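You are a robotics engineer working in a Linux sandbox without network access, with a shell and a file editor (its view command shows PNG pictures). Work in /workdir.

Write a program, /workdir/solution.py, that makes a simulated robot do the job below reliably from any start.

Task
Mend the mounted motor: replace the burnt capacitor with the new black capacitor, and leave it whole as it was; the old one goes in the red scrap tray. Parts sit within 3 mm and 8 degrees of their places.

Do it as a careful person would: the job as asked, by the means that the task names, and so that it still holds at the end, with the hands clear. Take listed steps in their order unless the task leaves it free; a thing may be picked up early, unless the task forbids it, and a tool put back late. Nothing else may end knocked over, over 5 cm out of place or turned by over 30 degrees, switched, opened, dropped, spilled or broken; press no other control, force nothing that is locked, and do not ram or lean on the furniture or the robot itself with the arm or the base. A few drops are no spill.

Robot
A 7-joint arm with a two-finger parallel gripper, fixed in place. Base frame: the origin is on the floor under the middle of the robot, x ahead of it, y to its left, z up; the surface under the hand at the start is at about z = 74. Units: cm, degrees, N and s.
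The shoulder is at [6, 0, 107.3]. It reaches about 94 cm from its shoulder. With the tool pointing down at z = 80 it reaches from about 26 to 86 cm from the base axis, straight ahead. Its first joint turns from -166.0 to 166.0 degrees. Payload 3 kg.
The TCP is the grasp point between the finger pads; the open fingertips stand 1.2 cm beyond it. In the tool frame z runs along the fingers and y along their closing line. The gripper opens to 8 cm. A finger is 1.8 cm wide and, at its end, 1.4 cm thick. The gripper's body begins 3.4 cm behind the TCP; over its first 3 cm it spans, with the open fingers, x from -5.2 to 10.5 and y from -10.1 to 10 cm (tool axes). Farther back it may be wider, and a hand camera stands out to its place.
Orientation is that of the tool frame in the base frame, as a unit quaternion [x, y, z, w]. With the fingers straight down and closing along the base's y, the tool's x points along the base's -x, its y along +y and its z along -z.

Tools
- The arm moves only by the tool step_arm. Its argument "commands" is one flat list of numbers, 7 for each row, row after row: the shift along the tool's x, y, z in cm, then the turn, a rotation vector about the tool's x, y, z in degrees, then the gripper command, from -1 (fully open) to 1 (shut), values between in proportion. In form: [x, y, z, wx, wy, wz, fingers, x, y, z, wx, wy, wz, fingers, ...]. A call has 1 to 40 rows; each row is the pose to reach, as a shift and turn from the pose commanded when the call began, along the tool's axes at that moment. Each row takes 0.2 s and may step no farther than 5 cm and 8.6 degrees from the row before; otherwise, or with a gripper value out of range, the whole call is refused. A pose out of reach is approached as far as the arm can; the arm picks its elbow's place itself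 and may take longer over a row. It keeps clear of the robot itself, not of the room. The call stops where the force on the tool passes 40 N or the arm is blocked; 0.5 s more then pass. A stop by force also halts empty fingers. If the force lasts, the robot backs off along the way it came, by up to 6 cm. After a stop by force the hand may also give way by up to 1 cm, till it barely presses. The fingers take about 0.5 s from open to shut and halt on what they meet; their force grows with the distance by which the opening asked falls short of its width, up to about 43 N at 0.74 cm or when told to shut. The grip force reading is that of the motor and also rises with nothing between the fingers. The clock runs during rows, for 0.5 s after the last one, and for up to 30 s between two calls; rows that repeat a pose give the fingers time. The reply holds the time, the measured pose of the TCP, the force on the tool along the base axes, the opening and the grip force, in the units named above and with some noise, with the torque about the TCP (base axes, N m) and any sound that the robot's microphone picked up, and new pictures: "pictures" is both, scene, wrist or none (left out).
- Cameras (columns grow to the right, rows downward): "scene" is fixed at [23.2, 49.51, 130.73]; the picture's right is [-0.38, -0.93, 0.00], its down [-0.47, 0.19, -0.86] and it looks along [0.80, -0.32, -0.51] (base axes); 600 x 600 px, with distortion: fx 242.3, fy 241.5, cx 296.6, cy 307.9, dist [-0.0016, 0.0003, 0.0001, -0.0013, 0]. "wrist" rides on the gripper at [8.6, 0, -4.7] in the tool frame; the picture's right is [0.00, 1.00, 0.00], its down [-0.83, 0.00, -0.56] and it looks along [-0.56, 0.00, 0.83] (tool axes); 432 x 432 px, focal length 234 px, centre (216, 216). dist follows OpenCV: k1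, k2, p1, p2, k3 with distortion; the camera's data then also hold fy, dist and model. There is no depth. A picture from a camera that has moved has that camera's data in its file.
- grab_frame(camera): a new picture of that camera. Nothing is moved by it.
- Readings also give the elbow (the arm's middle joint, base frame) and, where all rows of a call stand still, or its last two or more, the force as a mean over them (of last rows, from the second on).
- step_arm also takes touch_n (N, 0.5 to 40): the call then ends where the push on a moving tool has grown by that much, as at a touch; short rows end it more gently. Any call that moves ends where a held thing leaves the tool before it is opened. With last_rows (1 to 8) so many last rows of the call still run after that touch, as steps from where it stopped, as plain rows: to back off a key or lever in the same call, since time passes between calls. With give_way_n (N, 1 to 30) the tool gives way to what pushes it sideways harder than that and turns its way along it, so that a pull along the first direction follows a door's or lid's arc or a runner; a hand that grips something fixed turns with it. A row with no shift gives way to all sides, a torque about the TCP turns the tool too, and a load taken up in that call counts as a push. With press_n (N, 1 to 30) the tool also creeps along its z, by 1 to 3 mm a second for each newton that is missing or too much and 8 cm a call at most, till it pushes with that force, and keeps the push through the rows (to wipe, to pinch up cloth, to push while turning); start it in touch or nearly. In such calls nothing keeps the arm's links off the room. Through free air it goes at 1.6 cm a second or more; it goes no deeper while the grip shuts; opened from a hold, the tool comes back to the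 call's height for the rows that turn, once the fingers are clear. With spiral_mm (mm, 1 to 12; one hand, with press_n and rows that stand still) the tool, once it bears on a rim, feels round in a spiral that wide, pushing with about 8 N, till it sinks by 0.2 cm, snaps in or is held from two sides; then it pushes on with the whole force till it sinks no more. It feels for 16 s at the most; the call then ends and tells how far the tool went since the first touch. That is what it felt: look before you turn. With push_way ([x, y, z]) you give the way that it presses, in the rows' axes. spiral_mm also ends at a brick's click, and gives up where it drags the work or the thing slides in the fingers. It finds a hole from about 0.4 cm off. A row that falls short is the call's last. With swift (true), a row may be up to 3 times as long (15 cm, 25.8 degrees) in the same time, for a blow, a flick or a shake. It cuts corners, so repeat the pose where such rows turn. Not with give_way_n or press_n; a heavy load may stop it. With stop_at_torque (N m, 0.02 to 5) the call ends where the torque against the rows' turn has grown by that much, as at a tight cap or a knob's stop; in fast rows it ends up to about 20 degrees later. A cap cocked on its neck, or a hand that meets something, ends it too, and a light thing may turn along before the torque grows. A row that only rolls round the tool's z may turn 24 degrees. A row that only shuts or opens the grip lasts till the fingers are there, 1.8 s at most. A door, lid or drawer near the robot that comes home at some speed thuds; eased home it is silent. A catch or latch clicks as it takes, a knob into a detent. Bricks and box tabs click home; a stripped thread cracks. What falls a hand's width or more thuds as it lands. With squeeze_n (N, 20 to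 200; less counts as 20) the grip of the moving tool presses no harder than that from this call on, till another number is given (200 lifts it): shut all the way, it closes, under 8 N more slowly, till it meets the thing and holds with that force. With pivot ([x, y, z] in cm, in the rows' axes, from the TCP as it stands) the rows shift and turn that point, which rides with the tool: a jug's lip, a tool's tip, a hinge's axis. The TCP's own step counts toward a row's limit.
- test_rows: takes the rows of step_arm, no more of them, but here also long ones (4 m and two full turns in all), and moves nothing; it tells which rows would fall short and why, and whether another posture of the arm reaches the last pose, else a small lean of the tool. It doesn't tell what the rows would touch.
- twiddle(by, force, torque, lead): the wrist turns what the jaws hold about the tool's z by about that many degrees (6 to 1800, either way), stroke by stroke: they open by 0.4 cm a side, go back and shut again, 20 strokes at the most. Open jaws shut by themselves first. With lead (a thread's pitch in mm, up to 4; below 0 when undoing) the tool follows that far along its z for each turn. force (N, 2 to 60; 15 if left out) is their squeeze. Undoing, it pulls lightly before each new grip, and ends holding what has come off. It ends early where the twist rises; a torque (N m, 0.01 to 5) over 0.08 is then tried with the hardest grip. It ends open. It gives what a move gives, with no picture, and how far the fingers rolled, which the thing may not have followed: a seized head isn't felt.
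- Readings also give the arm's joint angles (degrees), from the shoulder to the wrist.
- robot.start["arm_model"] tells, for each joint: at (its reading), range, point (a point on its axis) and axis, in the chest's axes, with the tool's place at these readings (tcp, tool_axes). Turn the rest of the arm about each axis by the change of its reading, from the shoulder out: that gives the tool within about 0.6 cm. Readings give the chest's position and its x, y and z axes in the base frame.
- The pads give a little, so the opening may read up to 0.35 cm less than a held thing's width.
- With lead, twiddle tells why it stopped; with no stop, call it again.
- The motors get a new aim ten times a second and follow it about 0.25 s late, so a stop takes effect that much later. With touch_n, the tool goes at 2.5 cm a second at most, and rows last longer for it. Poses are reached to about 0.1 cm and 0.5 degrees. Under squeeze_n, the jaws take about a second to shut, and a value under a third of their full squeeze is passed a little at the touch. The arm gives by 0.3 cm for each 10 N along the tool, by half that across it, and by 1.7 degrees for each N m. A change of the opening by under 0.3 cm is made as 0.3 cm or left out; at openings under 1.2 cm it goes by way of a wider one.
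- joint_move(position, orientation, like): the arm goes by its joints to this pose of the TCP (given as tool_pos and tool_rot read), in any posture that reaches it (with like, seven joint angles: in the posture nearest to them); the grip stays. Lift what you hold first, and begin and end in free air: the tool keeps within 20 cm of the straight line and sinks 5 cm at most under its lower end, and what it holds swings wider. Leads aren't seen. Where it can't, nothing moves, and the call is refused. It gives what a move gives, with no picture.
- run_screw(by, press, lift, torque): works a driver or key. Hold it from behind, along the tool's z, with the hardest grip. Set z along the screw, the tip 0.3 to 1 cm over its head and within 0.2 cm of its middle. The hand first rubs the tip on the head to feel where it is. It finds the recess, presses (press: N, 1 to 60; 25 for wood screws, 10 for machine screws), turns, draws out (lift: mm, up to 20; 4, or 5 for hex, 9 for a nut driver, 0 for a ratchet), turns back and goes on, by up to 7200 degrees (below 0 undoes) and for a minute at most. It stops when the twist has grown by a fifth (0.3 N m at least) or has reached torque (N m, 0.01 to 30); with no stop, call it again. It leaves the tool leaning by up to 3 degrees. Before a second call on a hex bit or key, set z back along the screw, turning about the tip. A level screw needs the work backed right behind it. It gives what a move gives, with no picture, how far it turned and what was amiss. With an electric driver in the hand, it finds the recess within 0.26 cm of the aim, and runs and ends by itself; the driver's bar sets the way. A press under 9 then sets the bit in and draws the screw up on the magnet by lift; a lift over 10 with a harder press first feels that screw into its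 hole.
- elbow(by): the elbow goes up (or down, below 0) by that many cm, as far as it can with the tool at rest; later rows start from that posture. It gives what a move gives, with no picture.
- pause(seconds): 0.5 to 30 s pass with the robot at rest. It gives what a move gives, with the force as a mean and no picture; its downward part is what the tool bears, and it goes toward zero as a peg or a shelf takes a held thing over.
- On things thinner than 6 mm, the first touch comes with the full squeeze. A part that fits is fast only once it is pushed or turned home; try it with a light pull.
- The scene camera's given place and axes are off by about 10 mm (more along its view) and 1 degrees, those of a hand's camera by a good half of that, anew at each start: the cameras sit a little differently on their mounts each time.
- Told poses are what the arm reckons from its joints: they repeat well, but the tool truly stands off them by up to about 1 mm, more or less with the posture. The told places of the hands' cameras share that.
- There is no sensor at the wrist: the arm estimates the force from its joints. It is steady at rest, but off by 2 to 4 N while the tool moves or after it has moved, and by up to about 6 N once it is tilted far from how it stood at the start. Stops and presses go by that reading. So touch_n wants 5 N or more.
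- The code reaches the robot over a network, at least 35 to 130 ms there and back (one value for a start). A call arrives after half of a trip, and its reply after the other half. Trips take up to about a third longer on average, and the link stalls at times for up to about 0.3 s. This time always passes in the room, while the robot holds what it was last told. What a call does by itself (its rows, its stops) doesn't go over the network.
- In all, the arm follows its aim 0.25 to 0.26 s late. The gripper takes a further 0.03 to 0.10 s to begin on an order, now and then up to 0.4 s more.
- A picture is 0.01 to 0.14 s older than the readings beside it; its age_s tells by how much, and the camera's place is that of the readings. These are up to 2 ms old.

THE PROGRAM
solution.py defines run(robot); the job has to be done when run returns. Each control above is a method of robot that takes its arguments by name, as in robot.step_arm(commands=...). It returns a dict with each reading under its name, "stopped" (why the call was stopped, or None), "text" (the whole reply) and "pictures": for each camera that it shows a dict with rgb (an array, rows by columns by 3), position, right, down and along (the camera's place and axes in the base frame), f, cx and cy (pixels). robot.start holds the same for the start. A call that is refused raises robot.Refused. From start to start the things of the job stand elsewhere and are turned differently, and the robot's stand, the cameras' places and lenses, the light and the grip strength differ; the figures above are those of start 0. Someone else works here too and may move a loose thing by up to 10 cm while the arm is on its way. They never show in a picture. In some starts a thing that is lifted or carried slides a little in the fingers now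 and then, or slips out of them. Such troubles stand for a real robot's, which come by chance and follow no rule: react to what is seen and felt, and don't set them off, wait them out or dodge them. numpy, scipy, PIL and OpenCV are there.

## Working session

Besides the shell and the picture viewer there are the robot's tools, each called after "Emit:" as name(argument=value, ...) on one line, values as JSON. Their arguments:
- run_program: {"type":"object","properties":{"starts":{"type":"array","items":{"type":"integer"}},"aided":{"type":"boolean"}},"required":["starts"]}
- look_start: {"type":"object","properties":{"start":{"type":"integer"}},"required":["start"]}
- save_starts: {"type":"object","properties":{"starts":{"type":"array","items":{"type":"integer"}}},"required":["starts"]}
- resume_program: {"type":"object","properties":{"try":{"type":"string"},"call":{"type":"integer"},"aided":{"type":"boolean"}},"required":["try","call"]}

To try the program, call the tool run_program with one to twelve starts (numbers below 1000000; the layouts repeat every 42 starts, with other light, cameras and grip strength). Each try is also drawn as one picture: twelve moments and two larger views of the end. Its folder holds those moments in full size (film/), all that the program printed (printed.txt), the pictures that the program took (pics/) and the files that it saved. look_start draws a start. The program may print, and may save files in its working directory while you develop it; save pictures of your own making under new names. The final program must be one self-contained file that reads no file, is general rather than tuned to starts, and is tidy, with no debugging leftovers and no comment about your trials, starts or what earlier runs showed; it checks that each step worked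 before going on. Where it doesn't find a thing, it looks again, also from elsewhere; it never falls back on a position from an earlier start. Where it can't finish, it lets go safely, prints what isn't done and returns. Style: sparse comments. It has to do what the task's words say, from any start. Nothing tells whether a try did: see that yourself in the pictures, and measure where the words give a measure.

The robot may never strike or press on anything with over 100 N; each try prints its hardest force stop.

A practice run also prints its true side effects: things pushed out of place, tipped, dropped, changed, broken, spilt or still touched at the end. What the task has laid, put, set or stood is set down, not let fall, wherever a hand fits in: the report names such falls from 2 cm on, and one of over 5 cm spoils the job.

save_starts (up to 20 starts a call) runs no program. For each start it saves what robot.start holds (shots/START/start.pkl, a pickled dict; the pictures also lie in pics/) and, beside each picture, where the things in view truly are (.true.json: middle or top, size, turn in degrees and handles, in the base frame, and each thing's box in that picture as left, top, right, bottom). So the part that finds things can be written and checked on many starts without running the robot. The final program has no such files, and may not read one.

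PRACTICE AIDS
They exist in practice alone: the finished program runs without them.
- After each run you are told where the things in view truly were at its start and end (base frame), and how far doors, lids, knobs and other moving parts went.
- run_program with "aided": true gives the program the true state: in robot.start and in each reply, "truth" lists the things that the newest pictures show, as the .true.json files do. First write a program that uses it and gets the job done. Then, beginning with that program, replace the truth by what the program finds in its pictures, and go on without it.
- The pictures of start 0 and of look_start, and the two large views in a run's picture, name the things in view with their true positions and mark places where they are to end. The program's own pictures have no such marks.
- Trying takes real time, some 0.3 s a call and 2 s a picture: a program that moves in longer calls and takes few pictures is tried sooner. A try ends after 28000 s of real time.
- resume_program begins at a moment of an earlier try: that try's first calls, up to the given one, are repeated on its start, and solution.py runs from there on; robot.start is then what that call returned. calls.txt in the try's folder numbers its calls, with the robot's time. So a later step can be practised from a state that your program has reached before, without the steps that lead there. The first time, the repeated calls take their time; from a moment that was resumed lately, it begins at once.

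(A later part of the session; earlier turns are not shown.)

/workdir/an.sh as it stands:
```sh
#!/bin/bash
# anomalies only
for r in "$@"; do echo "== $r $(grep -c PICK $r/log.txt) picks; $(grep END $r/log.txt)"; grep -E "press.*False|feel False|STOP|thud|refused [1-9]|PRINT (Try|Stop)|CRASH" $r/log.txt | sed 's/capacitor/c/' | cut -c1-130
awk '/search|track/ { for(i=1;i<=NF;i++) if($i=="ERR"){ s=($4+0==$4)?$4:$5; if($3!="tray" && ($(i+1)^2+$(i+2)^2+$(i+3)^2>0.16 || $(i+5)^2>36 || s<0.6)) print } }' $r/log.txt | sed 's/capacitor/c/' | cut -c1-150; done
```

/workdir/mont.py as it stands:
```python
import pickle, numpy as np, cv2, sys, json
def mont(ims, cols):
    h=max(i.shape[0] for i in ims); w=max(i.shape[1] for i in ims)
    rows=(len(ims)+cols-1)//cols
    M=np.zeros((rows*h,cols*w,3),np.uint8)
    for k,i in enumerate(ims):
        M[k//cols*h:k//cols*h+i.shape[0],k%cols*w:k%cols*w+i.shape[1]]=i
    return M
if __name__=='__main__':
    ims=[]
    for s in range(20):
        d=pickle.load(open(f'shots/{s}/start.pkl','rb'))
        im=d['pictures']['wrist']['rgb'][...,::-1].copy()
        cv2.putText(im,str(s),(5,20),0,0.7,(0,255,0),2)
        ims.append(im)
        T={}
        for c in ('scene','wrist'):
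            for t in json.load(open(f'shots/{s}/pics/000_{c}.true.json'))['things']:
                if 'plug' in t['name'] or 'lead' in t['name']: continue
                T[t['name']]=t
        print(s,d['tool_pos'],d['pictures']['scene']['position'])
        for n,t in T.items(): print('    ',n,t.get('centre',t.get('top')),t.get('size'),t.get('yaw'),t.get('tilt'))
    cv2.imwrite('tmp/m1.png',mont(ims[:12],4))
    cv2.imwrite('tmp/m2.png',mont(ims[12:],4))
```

Emit:
run_program(starts=[52,53,54,55,56,57,58,59,60,61,62], aided=true)

```text
start 52: the program ran to its end; ended at 342 s after 237 calls; force stops 0; side effects: none; picture: runs/044_start52/film.png
truly, at the start (base frame, cm): new black capacitor middle [65.4, 29.3, 75.0], turned 129.0 degrees; grey capacitor cover middle [60.7, 39.0, 77.2], turned -90.0 degrees; scrap tray top [66.1, 52.9, 74.4], turned -122.0 degrees
truly, at the end (base frame, cm): grey capacitor cover middle [60.7, 39.0, 77.2], turned -90.0 degrees; burnt capacitor middle [65.3, 52.4, 75.4], turned -92.0 degrees; scrap tray top [66.2, 52.9, 74.4], turned -122.0 degrees; red scrap tray middle [66.2, 52.9, 75.5], turned -122.0 degrees; leaflet middle [89.6, 42.4, 87.3], turned -95.0 degrees; green lead middle [66.2, 15.1, 74.3]; green plug middle [54.3, 15.1, 74.6], turned 90.0 degrees; brown plug middle [54.3, 10.9, 74.6], turned 90.0 degrees; brown lead middle [66.2, 10.9, 74.3]; green plug middle [78.1, 15.1, 74.6], turned 90.0 degrees; brown plug middle [78.1, 10.9, 74.6], turned 90.0 degrees; yellow plug middle [54.3, 6.7, 74.6], turned 90.0 degrees; yellow lead middle [66.2, 6.6, 74.3]; yellow plug middle [78.1, 6.7, 74.6], turned 90.0 degrees; blue plug middle [54.3, 2.5, 74.6], turned 90.0 degrees;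 blue lead middle [66.2, 2.5, 74.3]
Trying again: the new capacitor is not where it was.
The motor is mended and the burnt capacitor is in the tray.

start 53: the program ran to its end; ended at 357 s after 254 calls; force stops 0; side effects: none; picture: runs/044_start53/film.png
truly, at the start (base frame, cm): new black capacitor middle [55.0, 33.2, 75.2], turned 72.0 degrees; grey capacitor cover middle [60.7, 34.0, 77.2], turned -90.0 degrees; scrap tray top [56.2, 45.6, 74.4], turned -78.0 degrees; green plug middle [54.3, 10.1, 74.6], turned 90.0 degrees; brown plug middle [54.3, 5.9, 74.6], turned 90.0 degrees; green lead middle [66.2, 10.1, 74.3]; yellow plug middle [54.3, 1.7, 74.6], turned 90.0 degrees; brown lead middle [66.2, 5.9, 74.3]; blue plug middle [54.3, -2.5, 74.6], turned 90.0 degrees; yellow lead middle [66.2, 1.6, 74.3]; red scrap tray middle [56.2, 45.6, 75.5], turned -78.0 degrees; blue lead middle [66.2, -2.5, 74.3]; green plug middle [78.1, 10.1, 74.6], turned 90.0 degrees; leaflet middle [84.3, 36.0, 87.3], turned -79.0 degrees; brown plug middle [78.1, 5.9, 74.6], turned 90.0 degrees
truly, at the end (base frame, cm): grey capacitor cover middle [60.7, 34.0, 77.2], turned -90.0 degrees; burnt capacitor middle [57.0, 45.8, 75.4], turned -79.0 degrees; scrap tray top [56.2, 45.7, 74.4], turned -78.0 degrees; red scrap tray middle [56.2, 45.7, 75.5], turned -78.0 degrees; leaflet middle [84.3, 36.0, 87.3], turned -79.0 degrees; green plug middle [54.3, 10.1, 74.6], turned 90.0 degrees; green lead middle [66.2, 10.1, 74.3]; brown plug middle [54.3, 5.9, 74.6], turned 90.0 degrees; brown lead middle [66.2, 5.9, 74.3]; green plug middle [78.1, 10.1, 74.6], turned 90.0 degrees; yellow plug middle [54.3, 1.7, 74.6], turned 90.0 degrees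; brown plug middle [78.1, 5.9, 74.6], turned 90.0 degrees; yellow lead middle [66.2, 1.6, 74.3]; yellow plug middle [78.1, 1.7, 74.6], turned 90.0 degrees; blue plug middle [54.3, -2.5, 74.6], turned 90.0 degrees; blue lead middle [66.2, -2.5, 74.3]
Trying again: the part slipped out of the fingers.
Trying again: the cover is not where it was.
The motor is mended and the burnt capacitor is in the tray.

start 54: the program ran to its end; ended at 370 s after 255 calls; force stops 1, the hardest at 68 N; side effects: none; picture: runs/044_start54/film.png
truly, at the start (base frame, cm): new black capacitor middle [50.6, 11.6, 75.0], turned -127.0 degrees; grey capacitor cover middle [60.7, 29.0, 77.2], turned -90.0 degrees; scrap tray top [64.8, 43.5, 74.4], turned -93.0 degrees; green plug middle [54.3, 5.1, 74.6], turned 90.0 degrees; red scrap tray middle [64.8, 43.5, 75.5], turned -93.0 degrees; brown plug middle [54.3, 0.9, 74.6], turned 90.0 degrees; green lead middle [66.2, 5.1, 74.3]; yellow plug middle [54.3, -3.3, 74.6], turned 90.0 degrees
truly, at the end (base frame, cm): grey capacitor cover middle [60.7, 29.0, 77.2], turned -90.0 degrees; burnt capacitor middle [65.2, 43.3, 75.4], turned -95.0 degrees; scrap tray top [64.8, 43.5, 74.4], turned -93.0 degrees; red scrap tray middle [64.8, 43.5, 75.5], turned -93.0 degrees; green plug middle [54.3, 5.1, 74.6], turned 90.0 degrees; green lead middle [66.2, 5.1, 74.3]; leaflet middle [88.6, 42.4, 87.3], turned -79.0 degrees; brown plug middle [54.3, 0.9, 74.6], turned 90.0 degrees; brown lead middle [66.2, 0.9, 74.3]; green plug middle [78.1, 5.1, 74.6], turned 90.0 degrees; yellow plug middle [54.3, -3.3, 74.6], turned 90.0 degrees; brown plug middle [78.1, 0.9, 74.6], turned 90.0 degrees; yellow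 lead middle [66.2, -3.4, 74.3]; yellow plug middle [78.1, -3.3, 74.6], turned 90.0 degrees; blue plug middle [54.3, -7.5, 74.6], turned 90.0 degrees; blue lead middle [66.2, -7.5, 74.3]
Trying again: the part slipped out of the fingers.
Trying again: the cover is not where it was.
The motor is mended and the burnt capacitor is in the tray.

start 55: the program ran to its end; ended at 449 s after 285 calls; force stops 0; side effects: none; picture: runs/044_start55/film.png
truly, at the start (base frame, cm): new black capacitor middle [45.6, 34.0, 75.0], turned -53.0 degrees; grey capacitor cover middle [60.7, 34.0, 77.2], turned -90.0 degrees; scrap tray top [64.8, 51.2, 74.4], turned -84.0 degrees; green plug middle [54.3, 10.1, 74.6], turned 90.0 degrees; brown plug middle [54.3, 5.9, 74.6], turned 90.0 degrees; yellow plug middle [54.3, 1.7, 74.6], turned 90.0 degrees; blue plug middle [54.3, -2.5, 74.6], turned 90.0 degrees; green lead middle [66.2, 10.1, 74.3]; brown lead middle [66.2, 5.9, 74.3]
truly, at the end (base frame, cm): grey capacitor cover middle [60.7, 34.0, 77.2], turned -90.0 degrees; burnt capacitor middle [63.2, 51.0, 75.4], turned -86.0 degrees; scrap tray top [64.8, 51.2, 74.4], turned -84.0 degrees; red scrap tray middle [64.8, 51.2, 75.5], turned -84.0 degrees; leaflet middle [86.5, 47.1, 87.3], turned -83.0 degrees; green plug middle [54.3, 10.1, 74.6], turned 90.0 degrees; green lead middle [66.2, 10.1, 74.3]; brown plug middle [54.3, 5.9, 74.6], turned 90.0 degrees; brown lead middle [66.2, 5.9, 74.3]; green plug middle [78.1, 10.1, 74.6], turned 90.0 degrees; yellow plug middle [54.3, 1.7, 74.6], turned 90.0 degrees; brown plug middle [78.1, 5.9, 74.6], turned 90.0 degrees; yellow lead middle [66.2, 1.6, 74.3]; yellow plug middle [78.1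, 1.7, 74.6], turned 90.0 degrees; blue plug middle [54.3, -2.5, 74.6], turned 90.0 degrees; blue lead middle [66.2, -2.6, 74.3]
Trying again: the arm did not arrive: None.
Trying again: the cover is not where it was.
The motor is mended and the burnt capacitor is in the tray.

start 56: the program ran to its end; ended at 418 s after 290 calls; force stops 0; side effects: none; picture: runs/044_start56/film.png
truly, at the start (base frame, cm): new black capacitor middle [48.1, 40.6, 75.0], turned -60.0 degrees; grey capacitor cover middle [60.7, 39.0, 77.2], turned -90.0 degrees; scrap tray top [76.2, 27.6, 74.4], turned 6.0 degrees; yellow plug middle [54.3, 6.7, 74.6], turned 90.0 degrees; brown plug middle [54.3, 10.9, 74.6], turned 90.0 degrees; blue plug middle [54.3, 2.5, 74.6], turned 90.0 degrees; green plug middle [54.3, 15.1, 74.6], turned 90.0 degrees
truly, at the end (base frame, cm): grey capacitor cover middle [60.7, 39.0, 77.2], turned -90.0 degrees; burnt capacitor middle [75.6, 26.9, 75.4], turned -53.0 degrees; scrap tray top [76.3, 27.6, 74.4], turned 6.0 degrees; red scrap tray middle [76.3, 27.6, 75.5], turned 6.0 degrees; green plug middle [54.3, 15.1, 74.6], turned 90.0 degrees; green lead middle [66.2, 15.1, 74.3]; brown plug middle [54.3, 10.9, 74.6], turned 90.0 degrees; brown lead middle [66.2, 10.9, 74.3]; green plug middle [78.1, 15.1, 74.6], turned 90.0 degrees; leaflet middle [93.4, 52.5, 87.3], turned -90.0 degrees; yellow plug middle [54.3, 6.7, 74.6], turned 90.0 degrees; brown plug middle [78.1, 10.9, 74.6], turned 90.0 degrees; yellow lead middle [66.2, 6.6, 74.3]; yellow plug middle [78.1, 6.7, 74.6], turned 90.0 degrees; blue plug middle [54.3, 2.5, 74.6], turned 90.0 degrees; blue lead middle [66.2, 2.4, 74.3]
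Trying again: the part slipped out of the fingers.
The motor is mended and the burnt capacitor is in the tray.

start 57: the program ran to its end; ended at 262 s after 196 calls; force stops 0; side effects: none; picture: runs/044_start57/film.png
truly, at the start (base frame, cm): new black capacitor middle [53.8, 26.4, 75.0], turned -14.0 degrees; grey capacitor cover middle [65.7, 29.0, 77.2], turned -90.0 degrees; scrap tray top [61.5, 44.6, 74.4], turned -70.0 degrees; red scrap tray middle [61.5, 44.6, 75.5], turned -70.0 degrees
truly, at the end (base frame, cm): grey capacitor cover middle [65.7, 29.0, 77.2], turned -90.0 degrees; burnt capacitor middle [62.6, 44.4, 75.4], turned -95.0 degrees; scrap tray top [61.6, 44.6, 74.4], turned -70.0 degrees; red scrap tray middle [61.6, 44.6, 75.5], turned -70.0 degrees; leaflet middle [90.5, 41.6, 87.3], turned -79.0 degrees; green lead middle [71.2, 5.1, 74.3]; green plug middle [59.3, 5.1, 74.6], turned 90.0 degrees; brown lead middle [71.2, 0.9, 74.3]; brown plug middle [59.3, 0.9, 74.6], turned 90.0 degrees; green plug middle [83.1, 5.1, 74.6], turned 90.0 degrees; brown plug middle [83.1, 0.9, 74.6], turned 90.0 degrees; yellow plug middle [59.3, -3.3, 74.6], turned 90.0 degrees; yellow lead middle [71.2, -3.4, 74.3]; yellow plug middle [83.1, -3.3, 74.6], turned 90.0 degrees; blue plug middle [59.3, -7.5, 74.6], turned 90.0 degrees; blue lead middle [71.2, -7.6, 74.3]
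The motor is mended and the burnt capacitor is in the tray.

start 58: the program ran to its end; ended at 292 s after 209 calls; force stops 0; side effects: none; picture: runs/044_start58/film.png
truly, at the start (base frame, cm): new black capacitor middle [52.8, 20.0, 75.0], turned -133.0 degrees; grey capacitor cover middle [65.7, 29.0, 77.2], turned -90.0 degrees; scrap tray top [68.6, 42.2, 74.4], turned -121.0 degrees; blue plug middle [59.3, -7.5, 74.6], turned 90.0 degrees; yellow plug middle [59.3, -3.3, 74.6], turned 90.0 degrees; brown plug middle [59.3, 0.9, 74.6], turned 90.0 degrees; green plug middle [59.3, 5.1, 74.6], turned 90.0 degrees; blue lead middle [71.2, -7.5, 74.3]; yellow lead middle [71.2, -3.4, 74.3]; brown lead middle [71.2, 0.9, 74.3]
truly, at the end (base frame, cm): grey capacitor cover middle [65.7, 29.0, 77.2], turned -90.0 degrees; burnt capacitor middle [67.8, 42.3, 75.4], turned -91.0 degrees; scrap tray top [68.6, 42.2, 74.4], turned -121.0 degrees; red scrap tray middle [68.6, 42.2, 75.5], turned -121.0 degrees; green plug middle [59.3, 5.1, 74.6], turned 90.0 degrees; green lead middle [71.2, 5.1, 74.3]; leaflet middle [94.7, 44.4, 87.3], turned -96.0 degrees; brown plug middle [59.3, 0.9, 74.6], turned 90.0 degrees; brown lead middle [71.2, 0.9, 74.3]; green plug middle [83.1, 5.1, 74.6], turned 90.0 degrees; yellow plug middle [59.3, -3.3, 74.6], turned 90.0 degrees; brown plug middle [83.1, 0.9, 74.6], turned 90.0 degrees; yellow lead middle [71.2, -3.4, 74.3]; yellow plug middle [83.1, -3.3, 74.6], turned 90.0 degrees; blue plug middle [59.3, -7.5, 74.6], turned 90.0 degrees; blue lead middle [71.2, -7.5, 74.3]
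The motor is mended and the burnt capacitor is in the tray.

start 59: the program ran to its end; ended at 561 s after 399 calls; force stops 1, the hardest at 40 N; side effects: none; picture: runs/044_start59/film.png
truly, at the start (base frame, cm): new black capacitor middle [54.3, -32.4, 75.0], turned 12.0 degrees; grey capacitor cover middle [67.0, -33.0, 77.2], turned -135.0 degrees; scrap tray top [75.2, -21.0, 74.4], turned -110.0 degrees; green plug middle [45.5, -45.4, 74.6], turned 45.0 degrees; brown plug middle [42.6, -48.4, 74.6], turned 45.0 degrees; yellow plug middle [39.6, -51.3, 74.6], turned 45.0 degrees; blue plug middle [36.6, -54.3, 74.6], turned 45.0 degrees; green lead middle [53.9, -53.8, 74.3]
truly, at the end (base frame, cm): grey capacitor cover middle [67.0, -33.0, 77.2], turned -135.0 degrees; burnt capacitor middle [75.0, -21.3, 75.4], turned -49.0 degrees; scrap tray top [75.2, -21.0, 74.4], turned -110.0 degrees; red scrap tray middle [75.2, -21.0, 75.5], turned -110.0 degrees; leaflet middle [85.5, -49.0, 87.3], turned -147.0 degrees; green plug middle [45.5, -45.4, 74.6], turned 45.0 degrees; green lead middle [53.9, -53.8, 74.3]; brown plug middle [42.6, -48.4, 74.6], turned 45.0 degrees; brown lead middle [50.9, -56.8, 74.3]; green plug middle [62.4, -62.2, 74.6], turned 45.0 degrees; yellow plug middle [39.6, -51.3, 74.6], turned 45.0 degrees; brown plug middle [59.4, -65.2, 74.6], turned 45.0 degrees; yellow lead middle [47.9, -59.8, 74.3]; yellow plug middle [56.4, -68.2, 74.6], turned 45.0 degrees; blue plug middle [36.6, -54.3, 74.6], turned 45.0 degrees; blue lead middle [45.0, -62.8, 74.3]
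Trying again: the part slipped out of the fingers.
Trying again: the burnt capacitor is not where it was.
Trying again: the part slipped out of the fingers.
Trying again: the part slipped out of the fingers.
Trying again: the part slipped out of the fingers.
Trying again: the part slipped out of the fingers.
The motor is mended and the burnt capacitor is in the tray.

start 60: the program ran to its end; ended at 264 s after 195 calls; force stops 0; side effects: none; picture: runs/044_start60/film.png
truly, at the start (base frame, cm): new black capacitor middle [72.2, 20.3, 75.0], turned 105.0 degrees; grey capacitor cover middle [60.7, 34.0, 77.2], turned -90.0 degrees; scrap tray top [58.5, 46.4, 74.4], turned -82.0 degrees; yellow plug middle [54.3, 1.7, 74.6], turned 90.0 degrees; brown plug middle [54.3, 5.9, 74.6], turned 90.0 degrees; blue plug middle [54.3, -2.5, 74.6], turned 90.0 degrees; green plug middle [54.3, 10.1, 74.6], turned 90.0 degrees; yellow lead middle [66.2, 1.6, 74.3]; brown lead middle [66.2, 5.9, 74.3]; blue lead middle [66.2, -2.6, 74.3]; green lead middle [66.2, 10.1, 74.3]
truly, at the end (base frame, cm): grey capacitor cover middle [60.7, 34.0, 77.2], turned -90.0 degrees; burnt capacitor middle [59.3, 46.7, 75.4], turned -83.0 degrees; scrap tray top [58.5, 46.4, 74.4], turned -82.0 degrees; red scrap tray middle [58.5, 46.4, 75.5], turned -82.0 degrees; leaflet middle [88.6, 42.7, 87.3], turned -88.0 degrees; green plug middle [54.3, 10.1, 74.6], turned 90.0 degrees; green lead middle [66.2, 10.1, 74.3]; brown plug middle [54.3, 5.9, 74.6], turned 90.0 degrees; brown lead middle [66.2, 5.9, 74.3]; green plug middle [78.1, 10.1, 74.6], turned 90.0 degrees; yellow plug middle [54.3, 1.7, 74.6], turned 90.0 degrees; brown plug middle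 [78.1, 5.9, 74.6], turned 90.0 degrees; yellow lead middle [66.2, 1.6, 74.3]; yellow plug middle [78.1, 1.7, 74.6], turned 90.0 degrees; blue plug middle [54.3, -2.5, 74.6], turned 90.0 degrees; blue lead middle [66.2, -2.6, 74.3]
The motor is mended and the burnt capacitor is in the tray.

start 61: the program ran to its end; ended at 196 s after 128 calls; force stops 0; side effects: none; picture: runs/044_start61/film.png
truly, at the start (base frame, cm): new black capacitor middle [69.1, 29.0, 75.3], turned 162.0 degrees; grey capacitor cover middle [60.7, 24.0, 77.2], turned -90.0 degrees; scrap tray top [56.5, 40.1, 74.4], turned -71.0 degrees; green plug middle [54.3, 0.1, 74.6], turned 90.0 degrees; brown plug middle [54.3, -4.1, 74.6], turned 90.0 degrees; yellow plug middle [54.3, -8.3, 74.6], turned 90.0 degrees; blue plug middle [54.3, -12.5, 74.6], turned 90.0 degrees; green lead middle [66.2, 0.1, 74.3]; brown lead middle [66.2, -4.1, 74.3]; yellow lead middle [66.2, -8.4, 74.3]; blue lead middle [66.2, -12.6, 74.3]
truly, at the end (base frame, cm): new black capacitor middle [69.1, 29.0, 75.3], turned 162.0 degrees; grey capacitor cover middle [60.7, 24.0, 77.2], turned -90.0 degrees; scrap tray top [56.5, 40.1, 74.4], turned -71.0 degrees; leaflet middle [89.2, 36.2, 87.3], turned -101.0 degrees; red scrap tray middle [56.5, 40.1, 75.5], turned -71.0 degrees; green plug middle [78.1, 0.1, 74.6], turned 90.0 degrees; brown plug middle [78.1, -4.1, 74.6], turned 90.0 degrees; yellow plug middle [78.1, -8.3, 74.6], turned 90.0 degrees
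Trying again: the new capacitor is not where it was.
Trying again: the new capacitor is not where it was.
Trying again: the new capacitor is not where it was.
Trying again: the new capacitor is not where it was.
Stopped, because the new capacitor is not where it was. Not done: stand the new capacitor in the block; take the cover off; put the burnt capacitor in the tray; plug the new capacitor in; put the cover back; look the work over.

start 62: the program ran to its end; ended at 276 s after 199 calls; force stops 0; side effects: none; picture: runs/044_start62/film.png
truly, at the start (base frame, cm): new black capacitor middle [44.0, 18.2, 75.0], turned -116.0 degrees; grey capacitor cover middle [60.7, 34.0, 77.2], turned -90.0 degrees; scrap tray top [56.8, 47.0, 74.4], turned -70.0 degrees; blue plug middle [54.3, -2.5, 74.6], turned 90.0 degrees; yellow plug middle [54.3, 1.7, 74.6], turned 90.0 degrees; brown plug middle [54.3, 5.9, 74.6], turned 90.0 degrees; green plug middle [54.3, 10.1, 74.6], turned 90.0 degrees; blue lead middle [66.2, -2.6, 74.3]; yellow lead middle [66.2, 1.6, 74.3]; brown lead middle [66.2, 5.9, 74.3]; green lead middle [66.2, 10.1, 74.3]
truly, at the end (base frame, cm): grey capacitor cover middle [60.7, 34.0, 77.2], turned -90.0 degrees; burnt capacitor middle [57.8, 46.9, 75.4], turned -101.0 degrees; scrap tray top [56.9, 47.1, 74.4], turned -70.0 degrees; red scrap tray middle [56.9, 47.1, 75.5], turned -70.0 degrees; leaflet middle [84.4, 35.7, 87.3], turned -95.0 degrees; green plug middle [54.3, 10.1, 74.6], turned 90.0 degrees; green lead middle [66.2, 10.1, 74.3]; brown plug middle [54.3, 5.9, 74.6], turned 90.0 degrees; brown lead middle [66.2, 5.9, 74.3]; green plug middle [78.1, 10.1, 74.6], turned 90.0 degrees; yellow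 plug middle [54.3, 1.7, 74.6], turned 90.0 degrees; brown plug middle [78.1, 5.9, 74.6], turned 90.0 degrees; yellow lead middle [66.2, 1.6, 74.3]; yellow plug middle [78.1, 1.7, 74.6], turned 90.0 degrees; blue plug middle [54.3, -2.5, 74.6], turned 90.0 degrees; blue lead middle [66.2, -2.6, 74.3]
The motor is mended and the burnt capacitor is in the tray.
```

```bash
cd /workdir; ./an.sh runs/044_*
```

```text
== runs/044_start52 7 picks;  341.6 END cpu 101
  41.9 PRINT Trying again: the new c is not where it was.
 183.9 PICK burnt c tray hand (0.00 0.00 4.33|-0.0 0.0 0.0) off [0.   0.   0.93] w 3.8 5.6 refused 1 cpu 0.3
 285.2   press (28,) {'spiral_mm': 3} False (-0.02 -0.07 4.75|0.2 -0.3 1.5) [0.7, -0.3, 0.7] 3: it sank and bears again, or is hel
  41.9   track new c 0.00 (15.87 3.88 0.99|yaw 112.2 tilt 90.0 roll 0.0) d 17.18 106.3 ERR 4.12 19.91 -0.02 tilt 0.0 v 8
 336.8   track burnt c 0.58 (4.21 13.46 1.41|yaw -3.0 tilt 90.0 roll 0.0) d 0.06 0.4 ERR 0.10 0.06 -0.00 tilt 0.0 v 55
== runs/044_start53 8 picks;  356.7 END cpu 98
  50.4 PRINT Trying again: the part slipped out of the fingers.
 269.2 PRINT Trying again: the cover is not where it was.
 269.2   track cover -0.15 (1.66 -1.18 2.27|yaw 41.6 tilt 0.0 roll 0.0) d 14.70 41.5 ERR 16.28 -12.83 0.05 tilt 0.0 v 43
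== runs/044_start54 8 picks;  370.3 END cpu 106
  93.5   feel False left 1.63 (-3.72 -12.49 4.19|-1.0 -34.1 -0.3) [1.2, -2.3, 0.8] 3: the force on the tool changed by as much as 
  96.4   press (10,) {'spiral_mm': 4} False (-3.66 -12.48 3.30|-0.8 -35.6 -0.4) [1.8, -2.0, 1.2] 3: it sank and bears again, or is
 207.2 PRINT Trying again: the part slipped out of the fingers.
 301.6 PRINT Trying again: the cover is not where it was.
 301.6   track cover -0.65 (-8.83 1.10 2.46|yaw 0.3 tilt 0.0 roll 0.0) d 2.00 0.4 ERR 0.22 -9.68 0.05 tilt 0.0 v 47
== runs/044_start55 8 picks;  448.7 END cpu 117
 240.3   press (28,) {'spiral_mm': 3} False (-0.14 0.04 4.78|0.8 -1.4 -0.2) [0.4, 0.4, 0.5] 3: it sank and bears again, or is held
 244.6   press (30, 12) {} False (-0.15 0.05 4.70|0.6 -1.7 -0.0) [-10.1, -5.1, 29.5]  
 247.6   press (30, 12) {} False (-0.18 0.03 4.66|0.5 -2.3 0.3) [-4.0, -2.2, 29.0]  
 255.0 PRINT Trying again: the arm did not arrive: None.
 354.9 PRINT Trying again: the cover is not where it was.
 354.9   track cover -0.70 (-9.43 1.16 2.41|yaw -1.1 tilt 0.0 roll 0.0) d 1.80 0.2 ERR 8.56 -4.97 0.05 tilt 0.0 v 50
== runs/044_start56 9 picks;  417.6 END cpu 104
 148.9 PICK burnt c tray hand (0.00 0.00 4.00|-0.0 2.0 0.0) off [0.  0.  0.6] w 3.8 5.6 refused 1 cpu 0.3
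 242.7 PRINT Trying again: the part slipped out of the fingers.
== runs/044_start57 6 picks;  262.4 END cpu 59
== runs/044_start58 6 picks;  291.8 END cpu 70
 104.8   feel False left 1.63 (-3.29 -12.45 4.56|-0.7 -38.5 -0.5) [-0.9, -1.5, 2.2] 4: the force on the tool changed by as much as
 109.9   press (10,) {'spiral_mm': 4} False (-3.50 -12.37 3.65|-1.1 -38.1 -0.2) [-1.0, 0.1, 2.6] 3: it sank and bears again, or is
== runs/044_start59 13 picks;  561.2 END cpu 162
 155.2 PRINT Trying again: the part slipped out of the fingers.
 214.2 PRINT Trying again: the burnt c is not where it was.
 226.4 PICK burnt c tray hand (9.34 14.59 2.00|26.0 -12.0 -0.0) off [ 1.06 -0.09 -0.45] w 3.9 5.7 refused 11 cpu 3.0
 290.9 PRINT Trying again: the part slipped out of the fingers.
 330.2 PRINT Trying again: the part slipped out of the fingers.
 375.3 PRINT Trying again: the part slipped out of the fingers.
 417.3 PRINT Trying again: the part slipped out of the fingers.
 467.1   feel False left 1.53 (-3.85 -12.49 4.84|-1.3 -41.2 -1.1) [-0.4, 2.3, -0.4] 3: the force on the tool changed by as much as
 470.4   press (10,) {'spiral_mm': 4} False (-3.77 -12.43 4.03|-1.8 -42.5 -0.2) [-2.1, 2.5, -1.3] 3: it sank and bears again, or i
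 214.2   track burnt c -0.60 (8.06 7.80 0.93|yaw -62.7 tilt 90.3 roll 1.0) d 1.84 0.5 ERR -1.05 -7.29 -0.06 tilt 0.3 v 36
== runs/044_start60 6 picks;  264.4 END cpu 63
== runs/044_start61 5 picks;  195.8 END cpu 81
  68.7 PRINT Trying again: the new c is not where it was.
  99.5 PRINT Trying again: the new c is not where it was.
 130.2 PRINT Trying again: the new c is not where it was.
 161.4 PRINT Trying again: the new c is not where it was.
 195.8 PRINT Stopped, because the new c is not where it was. Not done: stand the new capacitor in the block; take the cover off; p
  68.7   track new c 0.06 (8.49 5.35 1.22|yaw -108.0 tilt 93.9 roll 3.0) d 0.12 1.7 ERR -0.16 0.02 -0.22 tilt -4.1 v 15
  99.5   track new c 0.14 (8.49 5.35 1.29|yaw -105.7 tilt 97.4 roll 2.2) d 0.04 2.7 ERR -0.14 0.02 -0.12 tilt -0.6 v 20
 130.2   track new c 0.02 (8.56 5.36 1.31|yaw -106.3 tilt 97.4 roll 2.0) d 0.08 1.9 ERR -0.08 0.03 -0.10 tilt -0.6 v 25
 161.4   track new c 0.04 (8.51 5.24 1.27|yaw -106.0 tilt 97.0 roll 1.9) d 0.13 2.0 ERR -0.13 -0.09 -0.14 tilt -1.0 v 30
 193.5   track new c 0.07 (8.40 5.29 1.27|yaw -108.8 tilt 96.8 roll 2.3) d 0.13 0.5 ERR -0.26 -0.04 -0.14 tilt -1.2 v 35
== runs/044_start62 6 picks;  276.3 END cpu 62
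```

```bash
cd /workdir && awk '$1<101' runs/044_start61/log.txt | cut -c1-170; echo; awk '$1>195 && $1<240' runs/044_start54/log.txt | cut -c1-190; echo;  awk '$1>228 && $1<300' runs/044_start55/log.txt | cut -c1-170; cat src/b_view.py; cat dev.py | head -60
```

```text
   0.0 plate 0.67 (61.00 24.00 74.00|3.6 0.0 0.0) v 0
   1.9 plate 0.73 (61.00 24.00 74.00|3.6 0.0 0.0) v 1
   3.5 plate 0.76 (61.00 24.00 74.00|3.6 0.0 0.0) v 2
  15.9 calib (-0.01 -0.40 -0.35|-0.1 -0.3 -0.2) (60.57 24.11 73.83|-0.1 0.0 0.0) 132 [('grey capacitor cover', [60.7, 24.0, 77.2], -90.0)]
  15.9 search tray 0.67 (-4.07 16.22 1.67|yaw 109.4 tilt 0.0 roll 0.0) ERR 0.04 0.24 1.10 tilt 0.0 v 7 cpu 2.5
  32.8 search tray 0.95 (-4.31 16.05 1.67|yaw 109.4 tilt 0.0 roll 0.0) ERR -0.20 0.07 1.10 tilt 0.0 v 10 cpu 3.5
  47.0 search tray 0.93 (-4.34 16.13 1.67|yaw 109.3 tilt 0.0 roll 0.0) ERR -0.22 0.15 1.10 tilt 0.0 v 13 cpu 3.6
  47.0 search new capacitor 1.07 (8.54 5.41 1.22|yaw -107.3 tilt 93.9 roll 3.0) ERR -0.11 0.07 -0.22 tilt -4.1 v 13 cpu 10.8
  47.0 PICK new capacitor block hand (8.70 6.11 2.24|72.1 9.9 -3.1) off [ 1.07 -0.    0.65] w 3.8 5.6 refused 0 cpu 0.5
  66.9   track new capacitor 1.12 (8.49 5.47 1.22|yaw -109.7 tilt 93.9 roll 3.0) d 0.08 2.4 ERR -0.17 0.14 -0.22 tilt -4.1 v 14
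  68.7   track new capacitor 0.06 (8.49 5.35 1.22|yaw -108.0 tilt 93.9 roll 3.0) d 0.12 1.7 ERR -0.16 0.02 -0.22 tilt -4.1 v 15
  68.7 PRINT Trying again: the new capacitor is not where it was.
  82.4 search new capacitor 1.57 (8.48 5.42 1.29|yaw -108.5 tilt 97.4 roll 2.2) ERR -0.18 0.09 -0.12 tilt -0.6 v 18 cpu 10.8
  82.4 PICK new capacitor block hand (8.67 6.07 1.82|71.1 11.4 -2.2) off [0.62 0.   0.6 ] w 3.8 5.6 refused 0 cpu 0.5
  97.8   track new capacitor 1.46 (8.50 5.39 1.29|yaw -108.4 tilt 97.4 roll 2.2) d 0.05 0.2 ERR -0.15 0.06 -0.12 tilt -0.6 v 19
  99.5   track new capacitor 0.14 (8.49 5.35 1.29|yaw -105.7 tilt 97.4 roll 2.2) d 0.04 2.7 ERR -0.14 0.02 -0.12 tilt -0.6 v 20
  99.5 PRINT Trying again: the new capacitor is not where it was.

 195.7   track new capacitor 2.50 (-3.00 -12.49 2.60|yaw 178.2 tilt 0.0 roll -0.0) d 0.03 0.2 ERR 0.09 -0.08 -0.06 tilt 0.0 v 33
 198.5   feel True left 0.10 (-3.02 -12.50 3.43|-1.8 0.2 -0.3) [1.9, -0.4, 0.2]  
 202.8   shut 3.81 [18.7, 30.5, -0.8, 127.0, 1.2, 22.6, 18.9]
 204.6 PLACE new capacitor seat (0.00 0.00 3.40|yaw 180.0 tilt 0.0 roll 0.0) hand (-0.01 0.08 4.24|-0.0 0.0 0.0) cpu 0.0
 207.2 PRINT Trying again: the part slipped out of the fingers.
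 218.4 search new capacitor 0.99 (-0.02 -2.11 4.32|yaw 1.9 tilt 40.7 roll -40.7) ERR -0.00 -0.10 -0.03 tilt -0.3 v 36 cpu 13.3

 228.2   feel True left 0.04 (0.00 0.03 5.65|0.1 0.1 -0.3) [-1.7, -0.1, 0.2]  
 228.2   track new capacitor 1.77 (-0.04 -0.05 4.71|yaw -179.9 tilt 0.0 roll 0.3) d 0.00 0.0 ERR -0.16 -0.12 -0.10 tilt -1.0 v 35
 240.3   press (28,) {'spiral_mm': 3} False (-0.14 0.04 4.78|0.8 -1.4 -0.2) [0.4, 0.4, 0.5] 3: it sank and bears again, or is held from two sides; the c 
 240.3   track new capacitor 1.81 (0.21 0.00 3.80|yaw -179.4 tilt 2.9 roll -0.0) d 0.36 4.2 ERR 0.07 -0.06 -0.11 tilt -1.1 v 36
 244.6   press (30, 12) {} False (-0.15 0.05 4.70|0.6 -1.7 -0.0) [-10.1, -5.1, 29.5]  
 247.6   press (30, 12) {} False (-0.18 0.03 4.66|0.5 -2.3 0.3) [-4.0, -2.2, 29.0]  
 250.7   press (30, 12) {} True (-0.33 0.02 4.26|0.6 -2.8 0.2) [0.9, 0.8, 27.9]  snap
 255.0 PRINT Trying again: the arm did not arrive: None.
 266.6 search new capacitor 0.77 (-0.00 -0.04 3.40|yaw -0.2 tilt 0.0 roll 0.0) ERR -0.02 -0.11 -0.11 tilt -1.0 v 39 cpu 13.1
 292.5 search new capacitor 1.44 (-0.00 -0.06 3.35|yaw -0.1 tilt 0.7 roll 0.3) ERR -0.03 -0.12 -0.16 tilt -0.3 v 42 cpu 11.0
 292.5 PICK new capacitor seat hand (0.01 -0.06 4.28|-0.1 0.6 0.3) off [0.   0.   0.93] w 3.8 5.6 refused 0 cpu 0.1
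def ramp(value, zero, one):
    return np.clip((value - zero) / (one - zero), 0, 1)


def blur(image, sigma):
    return cv2.GaussianBlur(image, (0, 0), sigma)


def lookup(image, pixels):
    """Reads an image between its pixels; outside it reads zero."""
    flat = np.float32(pixels).reshape(-1, 2)
    rows = np.pad(flat, ((0, -len(flat) % 1024 + 1024), (0, 0))).reshape(-1, 1024, 2)
    values = cv2.remap(image, rows, None, cv2.INTER_LINEAR).reshape((-1,) + image.shape[2:])
    return values[:len(flat)].reshape(pixels.shape[:-1] + image.shape[2:])


class View:
    """A wrist picture, with its colours taken relative to the wood of the table."""

    def __init__(self, picture, width, mount):
        self.width, self.mount, self.blank = width, mount, False
        self.told = pose(*picture["position"])
        self.told[:3, :3] = Rotation.from_matrix(np.c_[picture["right"], picture["down"], picture["along"]]).as_matrix()
        self.tool = self.told @ inv(LENS)
        self.focal, self.centre = picture["f"], np.float32([picture["cx"] - 0.5, picture["cy"] - 0.5])
        self.rgb = picture["rgb"].astype(np.float32)
        red, green, blue = np.log(blur(self.rgb, 0.7) + 4).transpose(2, 0, 1)
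        light, warm, green = (red + green + blue) / 3, red - blue, green - (red + blue) / 2
        wood = (abs(warm - 0.7) < 0.38) & (abs(green - 0.11) < 0.09) & (light > 3.7)
        lit = wood & (light >= np.median(light[wood])) if wood.sum() > 500 else light >= np.median(light)
        self.light, self.warm, self.green = (c - np.median(c[lit]) for c in (light, warm, green))
        self.plain = self.rgb / np.median(self.rgb[lit], 0)
        # Wood grows warmer in the shade; allowing for that, it has no paleness.
        self.pale = 0.3 * np.maximum(-self.light - 0.2, 0) - self.warm
        self.wood = ramp(self.pale, 0.3, 0.15) * ramp(self.pale, -0.5, -0.3) * ramp(abs(self.green - 0.03), 0.18, 0.12)

    @property
    def camera(self):
        return self.told @ self.mount

    def pixels(self, local):
        return local[..., :2] / np.maximum(local[..., 2:], 0.01) * self.focal + self.centre

    def project(self, points):
        return self.pixels(apply(inv(self.camera), points))

    def shows(self, spot, reach):
        """Whether the surroundings of a spot lie in the picture, and its middle clear of the fingers."""
        framed = (abs(self.project(spot + shell([reach, reach, 0], 99)) - self.centre) < self.centre).all()
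        return framed and free_share(self.camera[:3, 3], spot[None], finger_boxes(self.tool, self.width))[0] == 1

    def nearness(self, boxes, margin):
        """For each pixel the inverse depth of the nearest box that it shows, or zero."""
        image = np.zeros(self.light.shape, np.float32)
        for T, half in boxes:
            T, half = inv(self.camera) @ T, half + margin
            corners = apply(T, shell(half, 99))
            if corners[:, 2].max() > 1:
                mask = np.zeros(image.shape, np.uint8)
                cv2.fillConvexPoly(mask, cv2.convexHull(np.int32(np.clip(self.pixels(corners), -2e4, 2e4))), 1)
                far = 100 * np.c_[(np.c_[columns, rows] - self.centre) / self.focal, np.ones(len(rows))]
                share = free_share(np.zeros(3), far, [(T, half)])
                image[rows, columns] = np.maximum(image[rows, columns], (share < 1) / (100 * share + 2 * margin))
        return image
import sys; sys.path.insert(0,"/workdir")
import pickle,glob,json,sys,time,os
import numpy as np
from mont import mont
for f in sorted(glob.glob('/workdir/src/*.py')): exec(compile(open(f).read(),f,'exec'))
np.set_printoptions(suppress=True,linewidth=170,precision=3)
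def truthB(s):
    th={}
    for c in ('scene','wrist'):
        for t in json.load(open(f'/workdir/shots/{s}/pics/000_{c}.true.json'))['things']: th[t['name']]=t
    c=th['grey capacitor cover']; return pose(c['centre'][0],c['centre'][1],74,c['yaw']+90),th
def toolpose(d):
    T=pose(*d['tool_pos']); T[:3,:3]=Rotation.from_quat(d['tool_rot']).as_matrix(); return T
def show(ims,cols,name='v'): cv2.imwrite(f'/workdir/tmp/{name}.png',mont(ims,cols))
def bgr(v,s=1): return cv2.resize(np.uint8(v.rgb[...,::-1]),None,fx=s,fy=s,interpolation=cv2.INTER_CUBIC)
def dots(im,uv,s=1,col=(0,255,0),r=1):
    for q in np.reshape(uv,(-1,2)):
        if np.all(abs(q)<3000): cv2.circle(im,tuple(np.round((q+.5)*s-.5).astype(int).tolist()),r,col,-1) if r else im.__setitem__(tuple(np.clip(np.round((q[::-1]+.5)*s-.5).astype(int),0,len(im)-1)),col)
    return im
RUNS=['012_start8']+[f'013_start{k}' for k in (19,4,11,22,17,6,26,14,10,1)]
def loadrun(r): return pickle.load(open(f'/workdir/runs/{r}/log.pkl','rb'))
def gimg(x,lo=0,hi=1): return cv2.cvtColor(np.uint8(np.clip((x-lo)/(hi-lo),0,1)*255),cv2.COLOR_GRAY2BGR)
def wire(im,v,part,T,s=1,col=(0,255,0)):
    e=part.edges; eye=apply(inv(T),v.camera[:3,3]); a=((eye-e[:,:3])*e[:,6:9]).sum(1)>0; b=((eye-e[:,:3])*e[:,9:]).sum(1)>0
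    dots(im,v.project(apply(T,e[(a^b)|(a&b&(e[:,11]!=0)),:3])),s,col,0)
    return dots(im,v.project(apply(T,[[0,.9,-part.half[2]-part.pins],[0,-.9,-part.half[2]-part.pins]])),s,(0,0,255),1)
def crop(im,v,T,s=1,r=100):
    c=np.round((v.project(T[:3,3])+.5)*s).astype(int); im=np.pad(im,((r,r),(r,r),(0,0))); c=np.clip(c,0,432*s)
    return im[c[1]:c[1]+2*r,c[0]:c[0]+2*r].copy()
def tag(im,t): cv2.putText(im,t,(3,12),0,.42,(0,255,255),1); return im
```

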